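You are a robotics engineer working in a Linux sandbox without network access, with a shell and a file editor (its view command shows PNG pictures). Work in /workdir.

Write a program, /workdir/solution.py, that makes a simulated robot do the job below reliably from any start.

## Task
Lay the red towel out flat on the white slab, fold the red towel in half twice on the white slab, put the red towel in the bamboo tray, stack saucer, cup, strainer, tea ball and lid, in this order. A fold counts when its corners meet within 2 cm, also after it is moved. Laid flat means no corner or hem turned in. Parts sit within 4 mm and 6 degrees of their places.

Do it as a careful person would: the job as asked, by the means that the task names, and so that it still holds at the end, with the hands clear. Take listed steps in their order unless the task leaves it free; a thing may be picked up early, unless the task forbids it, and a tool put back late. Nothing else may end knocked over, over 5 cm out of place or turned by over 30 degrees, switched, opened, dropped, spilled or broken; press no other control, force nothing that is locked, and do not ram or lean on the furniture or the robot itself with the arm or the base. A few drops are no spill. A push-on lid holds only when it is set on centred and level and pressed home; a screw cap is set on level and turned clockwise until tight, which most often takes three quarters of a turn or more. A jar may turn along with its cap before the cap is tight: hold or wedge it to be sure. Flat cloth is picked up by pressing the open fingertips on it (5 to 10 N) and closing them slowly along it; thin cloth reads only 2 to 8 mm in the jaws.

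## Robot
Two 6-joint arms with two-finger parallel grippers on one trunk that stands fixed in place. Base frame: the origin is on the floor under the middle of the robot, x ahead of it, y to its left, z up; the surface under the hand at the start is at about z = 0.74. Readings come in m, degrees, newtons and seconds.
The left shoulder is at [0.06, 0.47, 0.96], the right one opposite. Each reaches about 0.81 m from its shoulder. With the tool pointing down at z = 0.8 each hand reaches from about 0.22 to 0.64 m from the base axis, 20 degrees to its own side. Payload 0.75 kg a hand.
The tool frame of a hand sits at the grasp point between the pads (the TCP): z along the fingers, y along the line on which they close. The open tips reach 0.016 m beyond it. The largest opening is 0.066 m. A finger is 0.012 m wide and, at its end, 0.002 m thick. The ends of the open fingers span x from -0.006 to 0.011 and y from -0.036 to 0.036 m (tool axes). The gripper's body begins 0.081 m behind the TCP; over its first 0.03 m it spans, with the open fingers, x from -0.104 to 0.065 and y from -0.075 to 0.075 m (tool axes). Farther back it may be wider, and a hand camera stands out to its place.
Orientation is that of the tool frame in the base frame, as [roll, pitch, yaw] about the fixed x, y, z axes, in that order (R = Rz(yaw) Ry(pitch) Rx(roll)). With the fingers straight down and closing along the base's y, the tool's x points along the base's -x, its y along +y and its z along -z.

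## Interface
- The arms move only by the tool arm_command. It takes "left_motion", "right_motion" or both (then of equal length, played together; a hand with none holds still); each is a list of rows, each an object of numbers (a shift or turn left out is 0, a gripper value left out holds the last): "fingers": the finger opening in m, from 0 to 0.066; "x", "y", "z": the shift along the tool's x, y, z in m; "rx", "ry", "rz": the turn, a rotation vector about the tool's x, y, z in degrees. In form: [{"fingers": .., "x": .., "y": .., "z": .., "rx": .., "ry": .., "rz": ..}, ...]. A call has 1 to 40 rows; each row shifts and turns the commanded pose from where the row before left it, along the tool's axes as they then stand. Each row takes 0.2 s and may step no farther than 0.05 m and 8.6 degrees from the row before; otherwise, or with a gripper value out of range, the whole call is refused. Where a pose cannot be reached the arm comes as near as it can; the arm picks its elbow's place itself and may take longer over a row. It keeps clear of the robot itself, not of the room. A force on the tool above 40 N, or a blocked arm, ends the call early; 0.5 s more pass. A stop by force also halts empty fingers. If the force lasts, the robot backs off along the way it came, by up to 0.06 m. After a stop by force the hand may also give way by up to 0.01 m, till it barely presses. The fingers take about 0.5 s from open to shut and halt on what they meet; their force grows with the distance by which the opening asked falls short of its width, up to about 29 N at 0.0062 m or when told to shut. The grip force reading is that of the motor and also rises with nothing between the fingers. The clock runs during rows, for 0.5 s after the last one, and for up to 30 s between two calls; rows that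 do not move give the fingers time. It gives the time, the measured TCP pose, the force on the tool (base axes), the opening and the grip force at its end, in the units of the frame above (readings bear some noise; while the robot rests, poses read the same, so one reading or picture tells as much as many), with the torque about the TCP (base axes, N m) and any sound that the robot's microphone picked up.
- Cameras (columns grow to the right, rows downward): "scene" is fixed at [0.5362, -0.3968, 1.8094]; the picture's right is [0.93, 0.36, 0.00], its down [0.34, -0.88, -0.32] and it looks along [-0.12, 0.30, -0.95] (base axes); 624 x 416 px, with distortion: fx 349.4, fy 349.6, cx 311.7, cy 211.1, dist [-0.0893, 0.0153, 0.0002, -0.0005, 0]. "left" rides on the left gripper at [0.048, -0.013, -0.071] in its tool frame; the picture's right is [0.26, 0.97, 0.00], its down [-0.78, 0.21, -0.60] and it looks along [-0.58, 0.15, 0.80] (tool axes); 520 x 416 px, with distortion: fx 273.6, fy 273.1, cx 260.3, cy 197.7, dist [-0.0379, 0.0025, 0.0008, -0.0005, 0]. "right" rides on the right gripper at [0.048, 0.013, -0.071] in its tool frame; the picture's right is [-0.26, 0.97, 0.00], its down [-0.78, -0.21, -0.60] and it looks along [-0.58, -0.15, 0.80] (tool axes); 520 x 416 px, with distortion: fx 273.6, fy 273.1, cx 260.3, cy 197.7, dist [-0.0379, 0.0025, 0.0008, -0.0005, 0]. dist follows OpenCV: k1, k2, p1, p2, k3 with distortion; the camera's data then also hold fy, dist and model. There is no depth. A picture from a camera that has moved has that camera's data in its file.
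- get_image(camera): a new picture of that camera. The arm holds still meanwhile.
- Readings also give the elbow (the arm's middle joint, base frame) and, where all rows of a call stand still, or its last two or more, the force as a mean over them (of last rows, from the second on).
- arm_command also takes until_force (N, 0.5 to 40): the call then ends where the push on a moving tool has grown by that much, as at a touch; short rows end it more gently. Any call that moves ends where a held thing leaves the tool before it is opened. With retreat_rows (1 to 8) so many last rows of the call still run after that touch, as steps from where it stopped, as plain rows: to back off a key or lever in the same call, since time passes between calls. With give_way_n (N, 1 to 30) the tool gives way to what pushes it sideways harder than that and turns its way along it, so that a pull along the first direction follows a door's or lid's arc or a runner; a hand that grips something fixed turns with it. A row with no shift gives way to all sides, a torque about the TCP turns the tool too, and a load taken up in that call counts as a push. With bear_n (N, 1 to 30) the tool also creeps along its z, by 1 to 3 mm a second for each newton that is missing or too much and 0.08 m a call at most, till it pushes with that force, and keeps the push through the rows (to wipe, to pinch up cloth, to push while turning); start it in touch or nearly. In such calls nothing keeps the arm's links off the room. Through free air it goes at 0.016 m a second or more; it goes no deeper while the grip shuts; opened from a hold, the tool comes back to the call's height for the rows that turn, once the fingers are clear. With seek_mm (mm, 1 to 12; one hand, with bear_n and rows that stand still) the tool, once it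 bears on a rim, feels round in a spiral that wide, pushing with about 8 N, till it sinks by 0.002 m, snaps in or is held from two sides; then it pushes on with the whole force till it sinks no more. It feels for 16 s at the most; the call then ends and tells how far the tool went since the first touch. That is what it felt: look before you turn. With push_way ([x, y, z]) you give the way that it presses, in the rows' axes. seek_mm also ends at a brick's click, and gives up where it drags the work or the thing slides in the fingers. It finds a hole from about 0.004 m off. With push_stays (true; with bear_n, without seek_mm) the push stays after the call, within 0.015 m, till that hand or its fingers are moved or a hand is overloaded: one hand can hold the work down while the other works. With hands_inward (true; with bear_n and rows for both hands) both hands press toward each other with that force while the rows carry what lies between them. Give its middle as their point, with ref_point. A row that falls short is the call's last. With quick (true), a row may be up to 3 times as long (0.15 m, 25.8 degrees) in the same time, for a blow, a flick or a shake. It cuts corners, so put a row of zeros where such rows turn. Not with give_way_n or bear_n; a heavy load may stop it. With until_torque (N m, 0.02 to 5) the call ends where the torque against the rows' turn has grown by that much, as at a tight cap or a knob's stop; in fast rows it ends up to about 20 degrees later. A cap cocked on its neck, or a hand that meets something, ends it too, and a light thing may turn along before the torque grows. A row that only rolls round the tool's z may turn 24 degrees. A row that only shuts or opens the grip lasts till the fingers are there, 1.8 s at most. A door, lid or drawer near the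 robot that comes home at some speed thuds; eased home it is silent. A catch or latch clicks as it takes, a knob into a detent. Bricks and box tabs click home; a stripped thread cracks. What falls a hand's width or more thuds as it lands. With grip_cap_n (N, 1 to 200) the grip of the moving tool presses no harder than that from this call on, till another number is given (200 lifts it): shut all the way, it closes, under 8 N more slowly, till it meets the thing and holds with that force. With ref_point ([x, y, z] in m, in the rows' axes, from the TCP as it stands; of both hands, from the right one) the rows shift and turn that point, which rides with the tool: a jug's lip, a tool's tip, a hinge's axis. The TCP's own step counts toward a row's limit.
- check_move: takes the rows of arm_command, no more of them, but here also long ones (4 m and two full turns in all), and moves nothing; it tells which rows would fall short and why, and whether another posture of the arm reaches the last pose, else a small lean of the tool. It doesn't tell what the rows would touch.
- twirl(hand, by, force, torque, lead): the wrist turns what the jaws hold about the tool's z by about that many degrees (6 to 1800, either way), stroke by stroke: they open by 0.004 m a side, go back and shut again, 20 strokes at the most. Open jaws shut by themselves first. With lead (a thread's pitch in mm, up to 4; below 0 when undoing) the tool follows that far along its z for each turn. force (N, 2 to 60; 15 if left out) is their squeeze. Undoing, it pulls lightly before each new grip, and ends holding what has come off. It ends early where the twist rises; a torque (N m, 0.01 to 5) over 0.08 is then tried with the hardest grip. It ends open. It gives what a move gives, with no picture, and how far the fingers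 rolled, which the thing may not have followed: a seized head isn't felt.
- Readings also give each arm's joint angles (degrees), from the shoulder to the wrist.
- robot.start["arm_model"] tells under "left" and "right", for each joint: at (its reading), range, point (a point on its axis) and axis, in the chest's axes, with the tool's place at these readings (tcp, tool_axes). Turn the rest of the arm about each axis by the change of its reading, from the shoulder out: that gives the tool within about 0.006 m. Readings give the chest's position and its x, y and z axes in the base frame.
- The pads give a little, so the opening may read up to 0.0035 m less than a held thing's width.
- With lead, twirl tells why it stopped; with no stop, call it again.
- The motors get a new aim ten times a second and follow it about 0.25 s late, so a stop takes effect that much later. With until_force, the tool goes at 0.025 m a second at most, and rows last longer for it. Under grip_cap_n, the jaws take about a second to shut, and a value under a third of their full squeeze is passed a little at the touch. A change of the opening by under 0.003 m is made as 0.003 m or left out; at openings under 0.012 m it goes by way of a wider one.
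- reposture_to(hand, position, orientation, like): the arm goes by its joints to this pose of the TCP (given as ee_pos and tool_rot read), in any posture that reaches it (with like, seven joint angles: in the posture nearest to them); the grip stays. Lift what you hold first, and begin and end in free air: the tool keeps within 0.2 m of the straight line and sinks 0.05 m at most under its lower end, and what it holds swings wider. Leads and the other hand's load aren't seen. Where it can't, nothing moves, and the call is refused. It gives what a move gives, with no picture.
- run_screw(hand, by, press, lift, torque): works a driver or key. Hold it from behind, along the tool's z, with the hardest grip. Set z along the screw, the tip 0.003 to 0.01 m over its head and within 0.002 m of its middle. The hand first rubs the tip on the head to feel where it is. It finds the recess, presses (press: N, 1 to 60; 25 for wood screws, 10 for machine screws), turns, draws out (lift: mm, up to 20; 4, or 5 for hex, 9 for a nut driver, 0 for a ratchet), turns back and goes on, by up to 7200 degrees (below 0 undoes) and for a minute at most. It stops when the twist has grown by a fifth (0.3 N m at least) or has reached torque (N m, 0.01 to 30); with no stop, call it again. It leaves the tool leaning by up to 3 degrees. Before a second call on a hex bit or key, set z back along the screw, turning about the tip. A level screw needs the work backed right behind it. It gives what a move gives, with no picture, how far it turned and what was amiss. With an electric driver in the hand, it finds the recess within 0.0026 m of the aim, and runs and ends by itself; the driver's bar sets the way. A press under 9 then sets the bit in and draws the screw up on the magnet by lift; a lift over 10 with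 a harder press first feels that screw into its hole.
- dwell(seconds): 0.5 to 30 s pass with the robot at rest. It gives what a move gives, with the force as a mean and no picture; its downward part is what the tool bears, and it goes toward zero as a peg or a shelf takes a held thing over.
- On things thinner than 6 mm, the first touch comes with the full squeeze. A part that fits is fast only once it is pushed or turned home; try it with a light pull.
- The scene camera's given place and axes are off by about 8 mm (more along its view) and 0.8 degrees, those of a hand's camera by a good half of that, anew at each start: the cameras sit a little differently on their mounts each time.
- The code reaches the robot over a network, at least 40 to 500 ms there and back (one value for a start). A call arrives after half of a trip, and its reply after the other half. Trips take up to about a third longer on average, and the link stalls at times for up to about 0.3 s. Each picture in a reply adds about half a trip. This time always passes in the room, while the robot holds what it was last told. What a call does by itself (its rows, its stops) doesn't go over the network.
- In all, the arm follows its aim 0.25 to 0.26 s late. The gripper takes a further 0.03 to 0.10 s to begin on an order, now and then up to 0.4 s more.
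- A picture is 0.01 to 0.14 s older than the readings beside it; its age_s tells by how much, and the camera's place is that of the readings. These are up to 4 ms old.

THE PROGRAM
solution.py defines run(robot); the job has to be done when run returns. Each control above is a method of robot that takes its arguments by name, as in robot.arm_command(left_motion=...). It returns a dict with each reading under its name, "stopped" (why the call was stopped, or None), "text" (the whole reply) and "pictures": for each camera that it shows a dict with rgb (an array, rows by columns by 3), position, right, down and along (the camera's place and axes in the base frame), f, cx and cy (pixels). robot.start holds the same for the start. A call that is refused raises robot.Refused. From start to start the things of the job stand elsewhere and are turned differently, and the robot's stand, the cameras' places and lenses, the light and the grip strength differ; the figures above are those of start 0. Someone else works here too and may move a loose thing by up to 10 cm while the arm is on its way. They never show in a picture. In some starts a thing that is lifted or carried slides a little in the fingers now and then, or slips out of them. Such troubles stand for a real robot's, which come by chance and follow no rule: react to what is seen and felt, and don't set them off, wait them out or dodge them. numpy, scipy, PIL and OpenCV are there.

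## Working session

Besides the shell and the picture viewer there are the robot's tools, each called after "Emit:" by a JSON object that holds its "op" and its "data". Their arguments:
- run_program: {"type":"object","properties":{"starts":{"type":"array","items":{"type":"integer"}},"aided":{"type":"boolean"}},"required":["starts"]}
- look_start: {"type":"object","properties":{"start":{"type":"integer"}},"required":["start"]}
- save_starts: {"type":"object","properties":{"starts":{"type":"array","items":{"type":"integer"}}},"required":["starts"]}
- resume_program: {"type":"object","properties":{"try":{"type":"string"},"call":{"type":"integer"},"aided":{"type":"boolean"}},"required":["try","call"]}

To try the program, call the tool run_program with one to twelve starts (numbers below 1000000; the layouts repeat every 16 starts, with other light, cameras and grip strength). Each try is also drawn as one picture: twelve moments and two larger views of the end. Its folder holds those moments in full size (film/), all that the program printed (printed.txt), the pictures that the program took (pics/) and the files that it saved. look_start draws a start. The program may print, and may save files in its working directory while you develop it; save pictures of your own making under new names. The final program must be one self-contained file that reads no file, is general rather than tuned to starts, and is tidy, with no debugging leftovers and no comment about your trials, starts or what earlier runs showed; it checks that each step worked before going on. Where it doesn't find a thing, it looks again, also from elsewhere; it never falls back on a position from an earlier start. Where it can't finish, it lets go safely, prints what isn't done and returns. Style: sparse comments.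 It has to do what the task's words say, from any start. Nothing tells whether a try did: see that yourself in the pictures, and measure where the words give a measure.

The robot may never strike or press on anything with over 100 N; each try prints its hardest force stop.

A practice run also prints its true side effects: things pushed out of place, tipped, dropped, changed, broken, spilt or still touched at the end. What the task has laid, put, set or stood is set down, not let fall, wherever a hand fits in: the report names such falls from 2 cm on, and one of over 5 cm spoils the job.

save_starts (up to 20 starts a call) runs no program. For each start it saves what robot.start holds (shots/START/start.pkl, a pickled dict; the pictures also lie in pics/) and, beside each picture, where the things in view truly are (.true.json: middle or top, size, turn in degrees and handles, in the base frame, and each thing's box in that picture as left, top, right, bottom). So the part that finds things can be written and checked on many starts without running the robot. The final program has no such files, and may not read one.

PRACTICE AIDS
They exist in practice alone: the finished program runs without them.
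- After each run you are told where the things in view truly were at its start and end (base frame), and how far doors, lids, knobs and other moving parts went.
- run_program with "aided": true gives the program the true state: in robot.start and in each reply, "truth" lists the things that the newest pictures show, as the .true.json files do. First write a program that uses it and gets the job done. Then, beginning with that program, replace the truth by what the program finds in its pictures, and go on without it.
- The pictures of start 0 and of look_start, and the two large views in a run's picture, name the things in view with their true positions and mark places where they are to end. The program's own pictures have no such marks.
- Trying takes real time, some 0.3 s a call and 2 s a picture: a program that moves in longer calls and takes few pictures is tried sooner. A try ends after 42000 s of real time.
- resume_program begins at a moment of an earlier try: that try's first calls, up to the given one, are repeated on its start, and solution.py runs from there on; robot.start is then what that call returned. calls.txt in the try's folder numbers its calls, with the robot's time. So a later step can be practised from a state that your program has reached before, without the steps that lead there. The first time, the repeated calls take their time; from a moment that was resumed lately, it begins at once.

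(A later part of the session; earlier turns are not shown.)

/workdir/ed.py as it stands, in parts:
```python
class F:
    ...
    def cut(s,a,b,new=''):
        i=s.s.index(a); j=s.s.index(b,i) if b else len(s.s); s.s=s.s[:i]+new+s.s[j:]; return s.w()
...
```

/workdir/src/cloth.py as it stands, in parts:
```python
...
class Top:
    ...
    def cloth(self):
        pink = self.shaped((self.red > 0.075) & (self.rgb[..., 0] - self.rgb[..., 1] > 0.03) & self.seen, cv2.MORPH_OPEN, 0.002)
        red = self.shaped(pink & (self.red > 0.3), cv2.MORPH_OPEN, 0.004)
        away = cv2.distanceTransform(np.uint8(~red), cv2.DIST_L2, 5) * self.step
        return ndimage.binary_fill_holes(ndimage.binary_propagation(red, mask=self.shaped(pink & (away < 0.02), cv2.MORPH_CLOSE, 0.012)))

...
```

```bash
cd /workdir && cat src/flat.py
```

```text
# ---------------------------------------------------------------- laying the towel flat

DIAGONAL = float(np.hypot(LONG, SHORT))
BLUNT = np.array([113.0, 120, 120, 113])
SKEW = -0.004       # lengthens the packet's lowest layer, which always lands a little slack


def lane(rig):
    """Where the middle between the hands keeps clear of the tea things."""
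    return min(rig.slab[1] - 0.02, rig.border - 0.25, 0.02)


def near_hem(rig):
    return max(rig.slab[0] - 0.195, 0.275)


def end_of(rig, top, way):
    """The cloth's farthest point that way with room for a hand, and the way into the cloth from there."""
    cloth = top.points
    free = cloth[has_room(rig, cloth)]
    if not len(free):
        raise Slip
    point = free[np.argmax(free @ way)]
    return point, unit(cloth[np.linalg.norm(cloth - point, axis=1) < 0.045].mean(0) - point)


def straddling(rig, h, p, inward):
    """A pose with the fingertips level, on both sides of the line from p inward as nearly as the arm can."""
    p = at(p, rig.table)
    off = wrap(heading(inward) - h.bearing(p), 180)
    for share in np.linspace(1, 0, 10):
        yaw = h.bearing(p) + share * off
        tilt = h.tilt_for(p, yaw)
        if tilt is not None and abs(tilt) <= (20 if share else 46):
            return p, tool(yaw, tilt)
    raise Slip


def take_open_corner(rig, top):
    """Grips a corner that lies open to view. Gives the hand, or None."""
    def handy(c, h):
        return has_room(rig, c.point) and dist(c.point + BITE * c.inward, h.shoulder) < 0.69

    for guess in [c for c in find_corners(top) if handy(c, nearer_hand(rig, c.point))][:3]:
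        h = nearer_hand(rig, guess.point)
        park(rig, [other(rig, h)])
        for c in find_corners(hover(rig, {h: guess.point + BITE * guess.inward})[h]):
            if c.flaw < 1.2 and handy(c, h):
                if pinch(rig, {h: straddling(rig, h, c.point + (BITE + c.ear / 2) * c.inward, c.inward)}):
                    return h
                let_go(rig, [h])
                break


def take_end(rig, h, guess, way):
    """Grips the cloth at its farthest point that way."""
    for bite in (BITE, BITE + 0.01, BITE + 0.02):
        for _ in range(4):
            point, inward = end_of(rig, hover(rig, {h: guess})[h], way)
            guess, moved = point, dist(point, guess)
            if moved < 0.03:
                break
        print('   end', point[:2], from_corner(rig, point)) #D
        if pinch(rig, {h: straddling(rig, h, point + bite * inward, inward)}):
            return
        let_go(rig, [h])
    raise Slip


def take_near_end(rig, top):
    way = unit([-1.0, -0.2, 0])
    point = end_of(rig, top, way)[0]
    h = nearer_hand(rig, point)
    park(rig, [other(rig, h)])
    take_end(rig, h, point, way)
    return h


def take_top_layer(rig, top):
    """Grips the top layer near the packet's open corner. Gives the hand, or None."""
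    point, inward = end_of(rig, top, direction(30))
    spot = point + 0.056 * inward
    h, in_tray = nearer_hand(rig, spot), rig.slab[1] - spot[1] > 0.33
    return h if Ridge(rig, spot, h.bearing(spot) - 90, {h: 0.0}).peel(0.004 + 0.006 * in_tray) else None


def hang_length(rig, h):
    """How far the towel hangs down from this hand, as the other hand sees it."""
    watcher = other(rig, h)
    rig.go({watcher: carry(watcher, [0.36, 0.4 * watcher.side, rig.table + 0.24], 35, -100 * watcher.side)})
    view, drops = rig.look(watcher), np.arange(0.1, 0.5, 0.003)
    pixels = view.pixels(h.tip - drops[:, None, None] * UP + np.arange(-0.12, 0.12, 0.003)[:, None] * direction(0))
    red = (redness(sample(view.rgb.astype(np.float32), pixels) / view.white) > 0.25) & view.within(pixels)
    patches, count = ndimage.label(ndimage.binary_dilation(ndimage.binary_opening(red), iterations=3))
    return drops[(patches == 1 + np.bincount(patches.ravel())[1:].argmax()).any(1)].max() if count else 0.0


def trail(rig, h):
    """Lets the towel hang out from the hand, and draws its tail out on the table. Gives its length, the tail's likely place and its way."""
    near = np.array([nearest_x(rig) + 0.02, min(-0.14 * h.side, rig.border - 0.06), rig.table])
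    far = at([near[0] + 0.235, min(near[1] + 0.3 * h.side, rig.border - 0.08)], rig.table)
    draw(rig, [{h: carry(h, p, tilt)} for p, tilt in ((at(h.tip, max(h.tip[2], rig.table + 0.15)), 15),
                                                      (at((h.tip + near) / 2, rig.table + 0.47), 35), (near + 0.49 * UP, 45))])
    length = np.clip(hang_length(rig, h) + 0.02, 0.22, DIAGONAL - BITE)
    print('  hangs %.3f' % length, lowest(rig, h)) #D
    draw(rig, [{h: carry(h, near + share * (far - near) + (length - sunk) * UP, tilt)} for share, sunk, tilt in
               ((0, -0.02, 45), (0.32, 0.025, 40), (0.74, 0.1, 35), (1, 0.18, 30))], step=0.02)
    return length, near + np.interp(length, (0.22, 0.35), (0.55, 0.37)) * (far - near), unit(near - far)


def abreast(rig, x, height, width, tilt):
    return {h: carry(h, [x, lane(rig) + h.side * width / 2, rig.table + height], tilt, -50 * h.side) for h in rig.hands}


def stretch(rig, height, least, most, by_way_of=()):
    """Draws the towel taut between the hands. Gives their distance."""
    x = nearest_x(rig) + 0.275
    raised = {h: carry(h, at(h.tip, max(h.tip[2], rig.table + 0.14)), 10) for h in rig.hands}
    draw(rig, [raised] + [abreast(rig, x - back, height + rise, least, tilt) for back, rise, tilt in (*by_way_of, (0, 0, 35))], step=0.025)
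    for width in np.arange(least + 0.02, most + 0.001, 0.02):
        draw(rig, [abreast(rig, x, height, width, 35)], step=0.006, free=False)
        if width - dist(rig.left.tip, rig.right.tip) > 0.014:
            break
    print('  taut %.3f' % dist(rig.left.tip, rig.right.tip), held_corners(rig)) #D
    return dist(rig.left.tip, rig.right.tip)


def swing_down(rig, x, height, width):
    """Swings the towel that hangs from this height onto the table so that it trails, and draws it toward the robot up to x."""
    draw(rig, [abreast(rig, x + 0.24, height + rise, width, 35) for rise in (0.015, 0)], rest=4)
    draw(rig, [abreast(rig, x + ahead, height - drop, width, tilt) for ahead, drop, tilt in
               ((0.31, -0.003, 35), (0.375, -0.006, 35), (0.26, 0.055, 30), (0.165, 0.145, 20), (0.115, 0.2, 15))], step=0.15, turn=20, quick=True)
    draw(rig, [abreast(rig, x + ahead, low, width + 0.004, tilt) for ahead, low, tilt in ((0.05, 0.04, 10), (0, 0.013, 3))], step=0.018)


def take_diagonal(rig, h):
    """Hung up by any point, the towel has a corner lowest. The hands take that in turn till they hold a diagonal, and lay it down."""
    for turn in range(6):
        length, tail, way = trail(rig, h)
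        if length < 0.32:
            put_down_at = carry(h, at(h.tip, rig.table + 0.03))
            draw(rig, [{h: put_down_at}])
            let_go(rig, [h])
            tail = end_of(rig, stand_back(rig), way)[0]
            h = nearer_hand(rig, tail - [0, 0.08 * h.side, 0])
            take_end(rig, h, tail, way)
            continue
        take_end(rig, other(rig, h), tail, way)
        width = stretch(rig, 0.27, 0.34 if length > 0.4 else 0.26, 0.44, ((0.19, -0.06, 20), (0.25, 0.03, 25)))
        draw(rig, [abreast(rig, nearest_x(rig) + ahead, height, width - 0.01, tilt) for ahead, height, tilt in
                   ((0.315, 0.23, 35), (0.235, 0.16, 30), (0.075, 0.05, 10), (0.015, 0.015, 0))], step=0.02)
        if width > DIAGONAL - 0.06 - 0.012 * turn:
            return
        let_go(rig, [h])
        park(rig, [h])
        h = other(rig, h)
    raise Slip


def peak_way(h):
    return unit([1.0, 0.6 * h.side, 0])


def take_long_edge(rig):
    """Laid down by its diagonal the towel has two peaks. The stripes tell the upper one, which the hand on its side takes."""
    top = overview(rig)
    middle = at((rig.left.tip + rig.right.tip) / 2, top.origin[2])
    peaks = {h: end_of(rig, top, peak_way(h))[0] for h in rig.hands}
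    hems = {h: peaks[h] - other(rig, h).tip for h in rig.hands}
    cloth = top.points[top.points[:, 0] > middle[0] + 0.035]
    left, right = (h.side * np.cross(hems[h], cloth - peaks[h])[:, 2] > 0 for h in rig.hands)
    if min(np.sum(left & ~right), np.sum(right & ~left)) * top.step ** 2 > 0.0048:
        overlap, stripes = cloth[left & right], [top.grain(cloth[flap])[0] for flap in (left & ~right, right & ~left)]
    else:
        overlap, stripes = middle + np.mgrid[0.05:0.125:0.002, -0.045:0.045:0.002, 0:1].reshape(3, -1).T, [*map(heading, hems.values())]
    h = rig.hands[np.argmin(np.abs(wrap(top.grain(overlap)[0] - np.array(stripes), 90)))]
    let_go(rig, [h])
    take_end(rig, h, peaks[h], peak_way(h))


def lay_out(rig):
    swing_down(rig, near_hem(rig) + 0.025, 0.297, stretch(rig, 0.33, 0.28, 0.38) - 0.011)
    let_go(rig, rig.hands)


def sweep(rig, h, origin, yaw, pin, path, gap):
    """One hand holds the towel down at pin while this one's fingertips graze it along the same threads.

    Places are (way from origin toward yaw, way to this hand's side, height)."""
    holder = other(rig, h)

    def pose(hand, place, lift=0.0):
        p = at(origin + place[0] * direction(yaw) + place[1] * direction(yaw + 90 * h.side), rig.table + place[2] + lift)
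        p[:2] = max(p[0], 0.272), min(p[1], rig.border - 0.035)
        if hand is holder:
            inward = 0.3 * hand.bearing(p) - 63 * hand.side
            return p, hand.lean(p, None if hand.tilt_for(p, inward) is None else inward, 30), gap if pin[0] == 0 else 0.036
        along_hem = path[0][0] == path[1][0]
        R = tool(yaw - 90 * h.side, np.interp(place[1], (0.04, 0.19), (25, -10))) if along_hem else tool(yaw + 25 * h.side)
        return p, h.ease(p, R, 2), gap

    rig.go({holder: pose(holder, pin, 0.08), h: pose(h, path[0], 0.08)})
    rig.go({holder: pose(holder, pin), h: pose(h, path[0], 0.012)}, step=0.014, free=False)
    rig.go({holder: pose(holder, pin)}, rest=1, press=9)
    rig.go({h: [pose(h, place) for place in path]}, step=0.012, free=False)
    print('  swept', h.name, len(path), ((holder.tip - pose(holder, pin)[0]) * 1000).round(1), ((h.tip - h.goal[0]) * 1000).round(1)) #D
    rig.go({holder: pose(holder, pin, 0.08), h: pose(h, path[-1], 0.08)})


def sweep_out(rig, sheet, k, height):
    """Sweeps along the long hem over corner k, out over the left (4) or right side (5), or out over the near hem (6)."""
    print('  HEM', k) #D
    if k < 4:
        side = 3 if k in (0, 3) else 1
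        (middle, way), inside, end = sheet.lines[side], 0.026 * (2 - side), LONG / 2 + max(sheet.lack[side], 0) / 2 + 0.01
        if side == 1:
            middle, way = sheet.lines[3][0] - sheet.depth * direction(heading(sheet.lines[3][1]) - 90), sheet.lines[3][1]
        sweep(rig, rig.hands[k // 2], middle, heading(way) - 90, (inside, -0.13, 0), [(inside, 0.02 * side, height), (inside, end, height)], 0.036)
    elif k < 6:
        sweep(rig, rig.hands[k - 4], sheet.middle, sheet.yaw, (0, -0.12, 0), [(0, 0.06, height), (0, LONG / 2 + sheet.waist[1] / 2, height)], OPEN)
    else:
        (middle, way), start = sheet.lines[3], min(2 * (SHORT - sheet.depth) + 0.028, 0.09)
        sweep(rig, other(rig, nearer_hand(rig, middle)), middle, heading(way) - 90, (-0.026, -0.012, 0), [(start - SHORT, 0, height), (0.005 - SHORT, 0, height)], 0.06)


def inward_at(points, k):
    return unit(unit(points[k - 1] - points[k]) + unit(points[k - 3] - points[k]))


def close_corners(rig, guesses, pairs=((0, 3), (1, 2))):
    """Where the corners lie as seen from close by, and their angles: a curled or tucked one is blunt."""
    points, angles = guesses.copy(), np.full(4, 180.0)
    for pair in pairs:
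        tops = hover(rig, {h: guesses[k] + 0.015 * inward_at(guesses, k) for h, k in zip(rig.hands, pair)})
        for h, k in zip(rig.hands, pair):
            for line in sorted(tops[h].outlines(), key=len)[-1:]:
                end = int(np.argmin(line @ inward_at(guesses, k) + (np.linalg.norm(line - guesses[k], axis=1) > 0.045)))
                meeting = Corner(tops[h], line, end).point
                points[k] = meeting if dist(meeting, line[end]) < 0.02 else line[end]
                angles[k] = ndimage.minimum_filter1d(angles_of(line, 24), 11, mode='wrap')[end]
    t = truth(rig, reply=rig.seen); c = t and mine(rig, t['own_corners']) #D
    print('   angles', angles.round().tolist(), t and [((d - p) * 1000).round().astype(int).tolist() for p in points for d in [min(c, key=lambda d: dist(d, p))]]) #D
    return points, angles


def iron(rig, points, pair):
    """Strokes two corners flat with the outer fingertips, and bends them back against their curl."""
    def poses(*path):
        goals = {}
        for h, k in zip(rig.hands, pair):
            inward = inward_at(points, k)
            R = h.ease(points[k], tool(heading(inward) + 90 * h.side))
            goals[h] = [(at(points[k] + (inside + gap / 2) * inward, rig.table + height), R, gap) for inside, height, gap in path]
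        return goals

    rig.go(poses((0.04, 0.06, 0.05), (0.04, 0.012, 0.05)))
    rig.settle(rig.hands)
    rig.go(poses((0.024, 0.006, 0.05), (0.012, 0.003, 0.05), (0.005, 0.001, 0.05)), step=0.006, free=False)
    print('   iron', [((h.tip - h.goal[0]) * 1000).round(1) for h in rig.hands]) #D
    rig.go(poses((0.005, 0, 0.05), (0.005, 0, 0.05), (0.015, 0, 0.04)), press=2.5)
    rig.go(poses((0.015, 0.05, 0.04)), step=0.015)


def unskew(rig, points, skew):
    """Draws the towel out along its shorter diagonal, which is 2 * skew short of the one from the far left corner."""
    ends = dict(zip(rig.hands, (1, 3) if skew > 0 else (0, 2)))

    def poses(out, height):
        spots = {h: points[k] + 0.032 * inward_at(points, k) + out * unit(points[k] - points[k - 2]) for h, k in ends.items()}
        return {h: (*carry(h, at(p, rig.table + height)), 0.012) for h, p in spots.items()}

    for height, step in ((0.06, 0.03), (0.012, 0.03), (0, 0.005)):
        rig.go(poses(0, height), step=step, free=height > 0)
    rig.go(poses(0, 0), rest=1, press=3)
    before = dist(rig.left.tip, rig.right.tip)
    for out in abs(skew) / 2 + np.arange(0.001, 0.012, 0.0012):
        rig.go(poses(out, 0), step=0.002, rest=1, press=3)
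        if dist(rig.left.tip, rig.right.tip) - before > abs(skew) + 0.002:
            break
    print('   drawn %.1f of %.1f' % ((dist(rig.left.tip, rig.right.tip) - before) * 1000, out * 2000)); rig.look(None, 'drawn'); skew_now(rig, 'held', None) #D
    rig.go({h: (h.tip + 0.06 * UP,) for h in rig.hands}, step=0.015)


def square_up(rig, sheet):
    """Slides the towel to where both hands can work on it. Gives it as it lies then."""
    middle, yaw, _ = edge_between(*sheet.corners[[0, 3]])
    goal = at([near_hem(rig) + SHORT, lane(rig)], middle[2])
    if abs(yaw) > 11:
        slide(rig, (middle, yaw), (goal, 0.0), {h: (-0.11, 0.13 * h.side) for h in rig.hands}, 0.04)
        return Sheet(stand_back(rig))
    return pull(rig, sheet, goal - middle) if dist(middle, goal) > 0.035 else sheet


def onto_slab(rig, sheet):
    if abs(sheet.yaw) > 11 or abs(sheet.middle[0] - near_hem(rig) - SHORT / 2) > 0.035:
        sheet = square_up(rig, sheet)
    for _ in range(2):
        spots = (sheet.corners - rig.slab) @ about_z(rig.slab_yaw)
        room = at(np.array(SLAB) / 2 - 0.004, 1)
        shift = np.maximum(-room - spots.min(0), 0) + np.minimum(room - spots.max(0), 0)
        shift[1] = min(shift[1], rig.border - 0.015 - sheet.corners[:, 1].max())
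        if np.linalg.norm(shift) > 0.007:
            sheet = pull(rig, sheet, shift)
    return sheet


def lies_open(points, angles):
    short = np.tile([SHORT, LONG], 2) - np.linalg.norm(points - np.roll(points, -1, 0), axis=1)
    print('   short', (short * 1000).round()) #D
    return np.all(angles <= BLUNT) and short.max() < 0.013


def touch_up(rig, sheet):
    """Irons the corners of a towel that lies nearly flat, and draws it square. Gives the corners and their angles."""
    points, angles = close_corners(rig, sheet.corners)
    for sharp in (0, 107, 109):
        if np.all(angles <= BLUNT + [0, 18, 18, 0]) and angles[1:3].max() > sharp:
            iron(rig, points, (1, 2))
            points, angles = close_corners(rig, points, ((1, 2), (0, 3)))
    if lies_open(points, angles):
        iron(rig, points, (0, 3))
        for pulls_left in (2, 1, 0):
            points, angles = close_corners(rig, points)
            skew = (dist(points[0], points[2]) - dist(points[1], points[3])) / 2 - SKEW
            skew_now(rig, 'shear', skew + SKEW) #D
            if abs(skew) < 0.003 or not pulls_left:
                break
            unskew(rig, points, skew)
    return points, angles


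def smooth(rig):
    """Sweeps out the worst corner or side, ever closer to the table, for as long as that helps. Gives the flat towel's corners, or None."""
    before, vain, patience, last = np.full(7, np.inf), np.zeros(7, int), [1, 2, 2, 1, 1, 1, 2], None
    for steps_left in range(9, -1, -1):
        sheet = Sheet(stand_back(rig))
        if sheet.share < (0.58 if last is None else 0.68) or abs(sheet.lack[3]) > 0.1:
            break
        sheet = onto_slab(rig, sheet) if sheet.share > 0.955 else square_up(rig, sheet)
        flaws = np.maximum(sheet.lack, 0) + 0.5 * sheet.dents
        faults = np.r_[flaws + np.roll(flaws, 1) + 0.001 * np.maximum(sheet.angles - 105, 0), [2 * sheet.waist[1]] * 2, 8 * (SHORT - 0.006 - sheet.depth)]
        if sheet.share > 0.955 and sheet.lack.max() < 0.025 and sheet.dents.max() < 0.022 and max(sheet.waist) < 0.013:
            points, angles = touch_up(rig, sheet)
            if lies_open(points, angles):
                overview(rig) #D
                return points
            if any(angles[k] > BLUNT[k] and vain[k] + (k == last) >= patience[k] for k in range(4)):
                break
            faults[:4] += 0.06 * (angles > BLUNT)
        if last is not None:
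            vain[last] += faults[last] > 0.8 * before[last]
        worth = faults * [0.7, 1, 1, 0.7, 1, 1, 1] * (vain < patience) * 0.7 ** vain
        last, before = int(worth.argmax()), faults
        if worth[last] < 0.45 * faults.max() or vain.sum() > 3 or not steps_left:
            break
        sweep_out(rig, sheet, last, 0.0008 if vain[last] else 0.002)


def turn_over(rig, sheet, folded=False):
    """Lays the towel out anew by its far hem. Folds and pleats fall out, and what was tucked under comes to lie on top."""
    points = close_corners(rig, sheet.corners, [(0, 3)])[0]
    ridge = across(rig, *(points[k] + 0.034 * unit(points[j] - points[k]) for k, j in ((0, 1), (3, 2))))
    print('TURN') #D
    if folded:
        ridge.tighten(-0.015)
        if not ridge.peel(0.002):
            raise Slip
    else:
        ridge.take()
    ridge.lead([(0, 0.04, 0), (-0.03, 0.15, 20), (-0.06, 0.25, 40)], 0.022)
    ridge.lay([0.348, lane(rig)], 180.0, 0.23, (52, 31, 20, ROLL))
    ridge.release()


def strip_in(top):
    """The towel, if it lies folded once."""
    box = box_of(top)
    side = max(box[1] - box[0], box[2] - box[1], key=np.linalg.norm)
    strip = Sheet(top, STRIP, wrap(heading(side) + 115, 180) - 25)
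    return strip if 0.85 < strip.share < 1.2 and np.abs(strip.lack).max() < 0.045 else None


def flatten(rig, folded):
    top = stand_back(rig)
    strip = folded and strip_in(top)
    if strip:
        if abs(strip.yaw) > 15:
            strip = turn_strip(rig, strip, at([near_hem(rig) + 0.15, lane(rig)], rig.table), 0.0)
        turn_over(rig, strip, True)
    elif Sheet(top).share < 0.9 or not folded:
        take_diagonal(rig, folded and take_top_layer(rig, top) or take_open_corner(rig, top) or take_near_end(rig, top))
        take_long_edge(rig)
        lay_out(rig)
    for turns_left in range(3, -1, -1):
        corners = smooth(rig)
        if corners is not None:
            return corners
        sheet = Sheet(stand_back(rig))
        if sheet.share < 0.66 or abs(sheet.lack[3]) > 0.07 or not turns_left:
            raise Slip
        turn_over(rig, square_up(rig, sheet))
```

```bash
cd /workdir && python3 - <<'E'
from ed import *
f=F('cloth')
f.cut("        slab = (away > 0.02)","        return ndimage.binary_fill_holes(ndimage.binary_propagation","")
E
sed -n 28,40p src/cloth.py; cat u6.py; cat ed.py; time python3 u6.py
```

```text
    @cached_property
    def red(self):
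        return redness(self.rgb)

    @cached_property
    def cloth(self):
        pink = self.shaped((self.red > 0.075) & (self.rgb[..., 0] - self.rgb[..., 1] > 0.03) & self.seen, cv2.MORPH_OPEN, 0.002)
        red = self.shaped(pink & (self.red > 0.3), cv2.MORPH_OPEN, 0.004)
        away = cv2.distanceTransform(np.uint8(~red), cv2.DIST_L2, 5) * self.step
        return ndimage.binary_fill_holes(ndimage.binary_propagation(red, mask=self.shaped(pink & (away < 0.02), cv2.MORPH_CLOSE, 0.012)))

    @cached_property
    def points(self):
from ul import *
T=[]
for run,items in (('189s204',((109,0),(175,0),(768,1),(775,2))),('189s205',((264,1),(368,1),(1158,1),(1633,1),(478,3),(1484,0))),('189s202',((374,3),(1533,1))),('189s200',((272,1),(2206,3))),('189s211',((2,0),))):
    try: r=Run(run)
    except Trouble: continue
    print(run,[w.round() for w in r.rig.white.values()],r.rig.slab)
    for n,k in items:
        t=r.top(n,0.005 if k else 0.001); s=Sheet(t,*(((LONG,SHORT),0),(STRIP,0),(STRIP,-50),(PACKET,-112))[k]); print(n,round(s.share,2),(s.excess*1000).round().astype(int).tolist()); T.append((t,run+' %d'%n))
show(T,300,5)
class F:
    def __init__(s,n): s.n=n if '.' in n else f'/workdir/src/{n}.py'; s.s=open(s.n).read()
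    def cut(s,a,b,new=''):
        i=s.s.index(a); j=s.s.index(b,i) if b else len(s.s); s.s=s.s[:i]+new+s.s[j:]; return s.w()
    def rep(s,a,b):
        assert a in s.s,a; s.s=s.s.replace(a,b); return s.w()
    def w(s): open(s.n,'w').write(s.s); return s
189s204 [array([262., 251., 239.], dtype=float32), array([213., 194., 177.], dtype=float32), array([217., 203., 192.], dtype=float32)] [0.453  0.0834 0.7407]
109 0.83 [[-105, -41, -38, -35, -32, -31, -30], [4, 0, -6, -18, -30, -39, -42]]
175 0.86 [[-33, -33, -33, -36, -38, -45, -47], [7, 4, 2, 0, -4, -7, -10]]
768 1.02 [[1, 1, 1, 0, 1, 0, 1], [2, 4, 4, 4, 5, 4, 4]]
775 1.05 [[1, 2, 1, 0, 5, 3, 8], [8, 11, 10, 10, 10, 9, 9]]
189s205 [array([179., 183., 182.], dtype=float32), array([157., 156., 154.], dtype=float32), array([159., 156., 153.], dtype=float32)] [0.5052 0.0277 0.7414]
264 0.96 [[-4, -8, -8, -9, -7, -9, -12], [5, 6, 6, 6, 6, 6, 8]]
368 1.07 [[5, 3, 5, 7, 7, 6, 4], [6, 8, 8, 8, 8, 8, 8]]
1158 0.97 [[2, -8, -8, -7, -7, -8, -9], [4, 6, 8, 8, 6, 6, 8]]
1633 0.97 [[-1, -8, -6, -8, -4, -8, -8], [4, 6, 7, 8, 8, 7, 8]]
478 1.07 [[-1, 6, 6, 9, 8, 9, 8], [8, 7, 7, 6, 3, 3, 2]]
1484 1.01 [[-6, 0, 0, -2, 3, -2, -6], [2, 0, 1, 4, 4, 4, 4]]
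189s202 [array([245., 222., 201.], dtype=float32), array([203., 185., 172.], dtype=float32), array([210., 186., 167.], dtype=float32)] [ 0.4527 -0.0227  0.7398]
374 1.03 [[-1, 3, 3, 2, 1, -4, -5], [0, 3, 5, 5, 6, 7, 9]]
1533 0.97 [[1, -9, -3, -9, -9, -9, -1], [6, 6, 8, 8, 8, 8, 8]]
189s200 [array([199., 205., 205.], dtype=float32), array([229., 221., 222.], dtype=float32), array([195., 192., 187.], dtype=float32)] [ 0.5067 -0.0731  0.7391]
272 1.06 [[5, 4, 6, 5, 7, 5, 5], [8, 8, 7, 8, 9, 10, 10]]
2206 1.07 [[9, 9, 4, 3, 3, 4, 6], [7, 3, 6, 6, 9, 11, 13]]
189s211 [array([216., 211., 210.], dtype=float32), array([259., 307., 344.], dtype=float32), array([203., 201., 201.], dtype=float32)] [ 0.4494 -0.02    0.7399]
2 0.22 [[-130, -122, -134, -157, -178, -149, -153], [-185, -184, -193, -206, -191, -193, -201]]
real	0m9.779s
user	0m14.882s
sys	0m0.458s
```

```bash
cd /workdir && cat src/calib.py src/cam.py
```

```text
def robust_fit(misses, z, scale, rounds=2):
    """Gauss-Newton on misses(z) with outliers played down; z is in units of its prior spread."""
    for _ in range(rounds):
        r = misses(z)
        J = np.array([(misses(z + 1e-3 * e) - r) / 1e-3 for e in np.eye(len(z))]).T
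        w = 1 / (scale ** 2 + r ** 2)
        z = z - np.linalg.solve(J.T @ (J * w[:, None]) + np.eye(len(z)), J.T @ (w * r) + z)
    return z


def some(indices, most):
    return indices[np.linspace(0, len(indices) - 1, min(len(indices), most)).astype(int)]


def finger_lines():
    """Outline of the open fingers' ends in tool axes, as the hand camera sees it."""
    lines = [((14.0, 14.7, -14.0), (7.9, 1.9, 16.0)), ((8.35, 0, 15.8), (-2.2, 0, 15.9)), ((-2.2, 0, 15.9), (-11.9, 2.7, -14.0))]
    return [[(np.array(p) / 1000 + [0, OPEN / 2, 0]) * [1, side, 1] for p in line[::side]] for side in (-1, 1) for line in lines]


def balance(rig, h, views, cast):
    """Notes where a camera sees its fingers, and its white: as bright as the slab, with the cast that the wood beyond it shows."""
    white = np.median(np.concatenate([slab_edges(v, cast)[2] for v in views]), 0)
    backdrop = np.max([v.rgb.max(2) for v in views], 0)
    hidden = np.zeros(backdrop.shape, bool)
    if h:
        dark = backdrop < max(0.5 * min(white.max(), 255), 2 * np.percentile(backdrop, 8))
        parts = ndimage.label(dark)[0]
        h.fingers = hidden = ndimage.binary_dilation(ndimage.binary_fill_holes((np.bincount(parts.ravel())[parts] > 0.04 * dark.size) & dark), iterations=4)
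    beyond = rig.slab + np.mgrid[0.215:0.275:0.005, -0.4:0.1:0.01, 0:1].reshape(3, -1).T @ about_z(rig.slab_yaw).T
    wood = [sample(v.rgb.astype(np.float32), p[v.within(p) & (sample(np.float32(hidden), p) == 0)]) for v in views for p in [v.pixels(beyond)]]
    rig.white[h] = np.float32(tinted(white, np.median(np.concatenate(wood), 0) / WOOD))


def calibrate(rig, scene, shots):
    """Fits joint offsets, camera mounts and the slab's place to the slab's edges and the fingers' outline."""
    found = find_slab(scene, rig.table)
    if found is None:
        raise Trouble('the white slab was not found')
    arm = np.r_[0.015, 0.008, 0.008, 0.035, 0.02, 0.05, [0.007] * 3, [0.006] * 3, 0.3, [0.003] * 3]
    prior = np.r_[0.03, 0.03, 0.03, 0.01, 0.0005, 0.0005, [0.01] * 3, [0.015] * 3, 0.3, arm, arm]
    own = {rig.left: slice(13, 29), rig.right: slice(29, 45)}
    mounts, outlines, casts = {}, {}, {None: None}
    for h in rig.hands:
        view, q = next((v, q) for v, q in shots if v.hand is h)
        _, _, tcp, R = h.links(q)
        mounts[h] = (R.T @ (view.p - tcp), R.T @ view.R)
        backdrop = np.max([v.rgb.max(2) for v, _ in shots if v.hand is h], 0).astype(np.float32)
        points, normals = edge_points(cv2.GaussianBlur(backdrop, (0, 0), 1.0), 15)
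        outlines[h] = (view, view.sights(points), -normals)
        casts[h] = np.mean([v.rgb[backdrop <= np.percentile(backdrop, 15)] for v, _ in shots if v.hand is h], (0, 1)) / BLACK
    sources = [(v, q, (v, v.sights(e[0]), e[1])) for v, q in [(scene, None)] + shots for e in [slab_edges(v, casts[v.hand])]]

    def mount(x, h):
        return mounts[h][0] + x[own[h]][6:9], turned(x[own[h]][9:12]) @ mounts[h][1]

    def corners(x):
        return rectangle(found[0] + x[:2], found[1] + x[2], SLAB + x[4:6], rig.table + x[3])

    def cases(x):
        """Camera place and axes, the edge shift of its optics, the lines it sees and its edge points."""
        c = corners(x)
        sides = list(zip(c, np.roll(c, -1, 0)))
        for view, q, edges in sources:
            if q is None:
                yield view.p + x[6:9], turned(x[9:12]) @ view.R, x[12], sides, edges
            else:
                y, (p, R) = x[own[view.hand]], mount(x, view.hand)
                _, _, tcp, Rt = view.hand.links(q + y[:6])
                yield tcp + y[13:] + Rt @ p, Rt @ R, y[12], sides, edges
        for h in rig.hands:
            yield *mount(x, h), 0.0, FINGER, outlines[h]

    z = np.zeros(len(prior))
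    for gate, scale in ((45, 10), (25, 5), (12, 2), (5, 1), (2.5, 0.6), (1.5, 0.5)):
        picks = []
        for k, (p, R, _, lines, (view, sights, normals)) in enumerate(cases(z * prior)):
            picks.append([])
            for j, (a, b) in enumerate(lines):
                miss, normal = off_line(p, R, sights, a, b)
                rays = sights @ R.T
                across = np.cross(rays, np.cross(b - a, a - p))
                along = (across @ (p - a)) / (across @ (b - a) + 1e-12)
                fits = np.nonzero((np.abs(miss) * view.f < gate) & (normals @ normal > 0.95) & (along > 0.04) & (along < 0.96))[0]
                if len(fits) >= 8 and (k < len(sources) or gate < 20):
                    picks[-1].append((j, sights[some(fits, 20 if k < len(sources) else 8)]))

        def misses(z):
            return np.concatenate([off_line(p, R, sights, *lines[j])[0] * edges[0].f - shift
                                   for (p, R, shift, lines, edges), pick in zip(cases(z * prior), picks) for j, sights in pick])

        z = robust_fit(misses, z, scale)
    x, left = z * prior, misses(z)
    for h in rig.hands:
        seen = sum(len(pick) for (v, _, _), pick in zip(sources, picks) if v.hand is h)
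        if seen < 10 or np.median(np.abs(left)) > 0.5:
            raise Trouble('the cameras could not be matched to the slab')
    for h in rig.hands:
        h.offset, h.shift, h.mount = x[own[h]][:6], x[own[h]][13:], mount(x, h)
    rig.slab, rig.slab_yaw = corners(x).mean(0), found[1] + x[2]
    rig.table = rig.slab[2]
    for (view, _, _), (p, R, *_) in zip(sources, list(cases(x))):
        view.p, view.R = p, R
    for h in (None, *rig.hands):
        balance(rig, h, [v for v, _, _ in sources if v.hand is h], casts[h])
    rig.scene = (scene.p, scene.R)
    rig.report = (x, left, [len(p) for p in picks]) #D


FINGER = finger_lines()
WOOD, BLACK = np.array([1.0, 0.788, 0.62]), np.array([1.0, 0.972, 0.965])      # hues of the table and the fingers in white light
SURVEY = [(0.26, 0.22, 1.08, -20, 0), (0.52, 0.24, 1.02, -125, 0), (0.33, 0.17, 0.93, -45, 0),
          (0.36, 0.30, 1.03, -50, -18), (0.42, 0.15, 1.0, -80, 25), (0.27, 0.20, 1.0, 15, 0)]


def park(rig, hands=None):
    goals = {h: ([0.27, 0.5 * h.side, 1.03], tool(0), OPEN) for h in hands or rig.hands}
    if any(np.linalg.norm(h.tip - goal[0]) > 0.03 for h, goal in goals.items()) and not rig.go(goals):
        for h, (tip, R, _) in goals.items():
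            rig.go({h: (at(h.tip, max(h.tip[2], rig.table + 0.16)),)})
            rig.send({h: [(q, OPEN) for q in np.linspace(h.q, h.inverse(np.array(tip), R, EASY) - h.offset, 20)[1:]]})


def survey(rig):
    park(rig)
    scene, shots = rig.look(), []
    for x, y, z, yaw, tilt in SURVEY:
        rig.go({h: ([x, y * h.side, z], tool(yaw * h.side, tilt)) for h in rig.hands}, rest=1)
        shots += [(rig.look(h), h.q) for h in rig.hands]
    calibrate(rig, scene, shots)


# ---------------------------------------------------------------- cameras

class View:
    """A picture with the place and axes that its camera really had."""

    def __init__(self, picture, hand=None):
        self.rgb, self.hand = picture['rgb'], hand
        self.K = np.array([[picture['f'], 0, picture['cx']], [0, picture.get('fy', picture['f']), picture['cy']], [0, 0, 1.0]])
        self.lens = np.array(picture.get('dist', np.zeros(5)), float)
        u, _, v = np.linalg.svd(np.array([picture['right'], picture['down'], picture['along']], float).T)
        self.p, self.R = np.array(picture['position'], float), u @ v
        self.f = self.K[0, 0]

    def pixels(self, points):
        c = (np.asarray(points, float) - self.p) @ self.R
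        depth = np.where(c[..., 2] > 1e-3, c[..., 2], np.nan)
        x, y = c[..., 0] / depth, c[..., 1] / depth
        k1, k2, p1, p2, k3 = self.lens
        r = x * x + y * y
        r = np.where(r < 2.5, r, np.nan)
        s = 1 + r * (k1 + r * (k2 + r * k3))
        u, v = x * s + 2 * p1 * x * y + p2 * (r + 2 * x * x), y * s + p1 * (r + 2 * y * y) + 2 * p2 * x * y
        return np.nan_to_num(np.stack([u * self.K[0, 0] + self.K[0, 2], v * self.K[1, 1] + self.K[1, 2]], -1), nan=-1e4)

    def sights(self, pixels):
        """Lines of sight in the camera's own axes."""
        pixels = np.asarray(pixels, float).reshape(-1, 1, 2)
        if not len(pixels):
            return np.zeros((0, 3))
        stop = (cv2.TERM_CRITERIA_COUNT, 20, 0)
        flat = cv2.undistortPointsIter(pixels, self.K, self.lens, None, None, stop).reshape(-1, 2)
        return np.c_[flat, np.ones(len(flat))]

    def on_plane(self, pixels, z):
        rays = self.sights(pixels) @ self.R.T
        return self.p + rays * ((z - self.p[2]) / np.minimum(rays[:, 2], -1e-3))[:, None]

    def within(self, pixels, margin=2):
        h, w = self.rgb.shape[:2]
        return np.all((pixels >= margin) & (pixels <= np.array([w, h]) - 1 - margin), -1)


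def sample(image, pixels):
    pixels = np.asarray(pixels, float)
    if image.ndim == 3:
        return np.stack([sample(image[..., k], pixels) for k in range(image.shape[2])], -1)
    return ndimage.map_coordinates(image, [pixels[..., 1], pixels[..., 0]], order=1, mode='nearest')


def edge_points(image, least):
    """Sub-pixel edge points of a smooth one-channel image, with normals toward the brighter side."""
    gx, gy = cv2.Sobel(image, cv2.CV_32F, 1, 0) / 8, cv2.Sobel(image, cv2.CV_32F, 0, 1) / 8
    size = np.hypot(gx, gy)
    ys, xs = np.nonzero(size[4:-4, 4:-4] > least)
    ys, xs = ys + 4, xs + 4
    points, mid = np.c_[xs, ys].astype(float), size[ys, xs]
    normals = np.c_[gx[ys, xs], gy[ys, xs]] / mid[:, None]
    back, front = sample(size, points - normals), sample(size, points + normals)
    crest = (mid >= back) & (mid > front)
    shift = 0.5 * (back - front) / np.minimum(back - 2 * mid + front, -1e-6)
    return (points + shift[:, None] * normals)[crest], normals[crest]


def bamboo(rgb):
    r, g, b = np.moveaxis(rgb, -1, 0)
    return (g - b > 1.02 * (r - g)) & (g - b > 0.15 * g) & (r > 0.98 * g) & (r > 0.3)


def tinted(white, cast):
    return cast * np.max(white / cast, -1, keepdims=True)


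def slab_edges(view, cast=None):
    """Points where white borders on wood, the normals toward the white, and its colour. Overexposed white is given this cast."""
    rgb = cv2.GaussianBlur(view.rgb.astype(np.float32), (0, 0), 1.0) + 1
    points, normals = edge_points(np.ascontiguousarray(rgb[..., 2]), 7)
    white, wood = sample(rgb, points + 5 * normals), sample(rgb, points - 3.5 * normals)
    if cast is not None:
        white = np.where(white.max(1, keepdims=True) > 250, tinted(white, cast), white)
    r, g, b = (wood / white).T
    keep = (white[:, 2] > 100) & (white[:, 0] < 1.55 * white[:, 2]) & (wood[:, 0] > 55)
    keep &= (r > 1.3 * b) & (r < 2.6 * b) & (r > 1.15 * g) & (r < 1.7 * g) & (g > 1.1 * b)
    for way in (3.5, 6, 9, 13, 18):
        keep &= ~bamboo(sample(rgb, points - way * normals) / white)
    return points[keep], normals[keep], white[keep] - 1


def rectangle(centre, yaw, size, z):
    """Corners, counter-clockwise from the near right one."""
    signs = np.array([[-1, -1], [1, -1], [1, 1], [-1, 1]]) * np.asarray(size) / 2
    return at(centre, z) + np.c_[signs, np.zeros(4)] @ about_z(yaw).T


def find_slab(view, z):
    """Rough centre and yaw of the slab: its edge points vote for them."""
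    points, normals, _ = slab_edges(view)
    spots = view.on_plane(points, z)[:, :2]
    along = view.on_plane(points + normals[:, ::-1] * [1, -1], z)[:, :2] - spots
    inward = view.on_plane(points + normals, z)[:, :2] - spots
    across = along[:, ::-1] * [1, -1] / np.linalg.norm(along, axis=1)[:, None]
    across *= np.sign(np.sum(across * inward, 1))[:, None]
    grid = np.stack(np.meshgrid(np.arange(0.2, 0.8, 0.008), np.arange(-0.4, 0.4, 0.008)), -1).reshape(-1, 2)
    best = (0, None, 0)
    for yaw in np.radians(np.arange(-20, 21, 2)):
        axes, votes = about_z(yaw)[:2, :2], np.zeros(len(grid))
        local, facing, centres = spots @ axes, across @ axes, grid @ axes
        for k in (0, 1):
            for sign in (-1, 1):
                own = local[facing[:, k] * -sign > 0.95][::2]
                near = np.abs(own[:, k] - centres[:, k, None] - sign * SLAB[k] / 2) < 0.008
                near &= np.abs(own[:, 1 - k] - centres[:, 1 - k, None]) < SLAB[1 - k] / 2
                votes += np.sqrt(near.sum(1))
        if votes.max() > best[0]:
            best = (votes.max(), grid[votes.argmax()], yaw)
    return best[1:] if best[0] > 10 else None


def off_line(p, R, sights, a, b):
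    """Angle by which each sight misses the line from a to b, and the line's normal in the picture."""
    normal = R.T @ np.cross(b - p, a - p)
    normal /= np.hypot(normal[0], normal[1])
    return sights @ normal, normal[:2]
```

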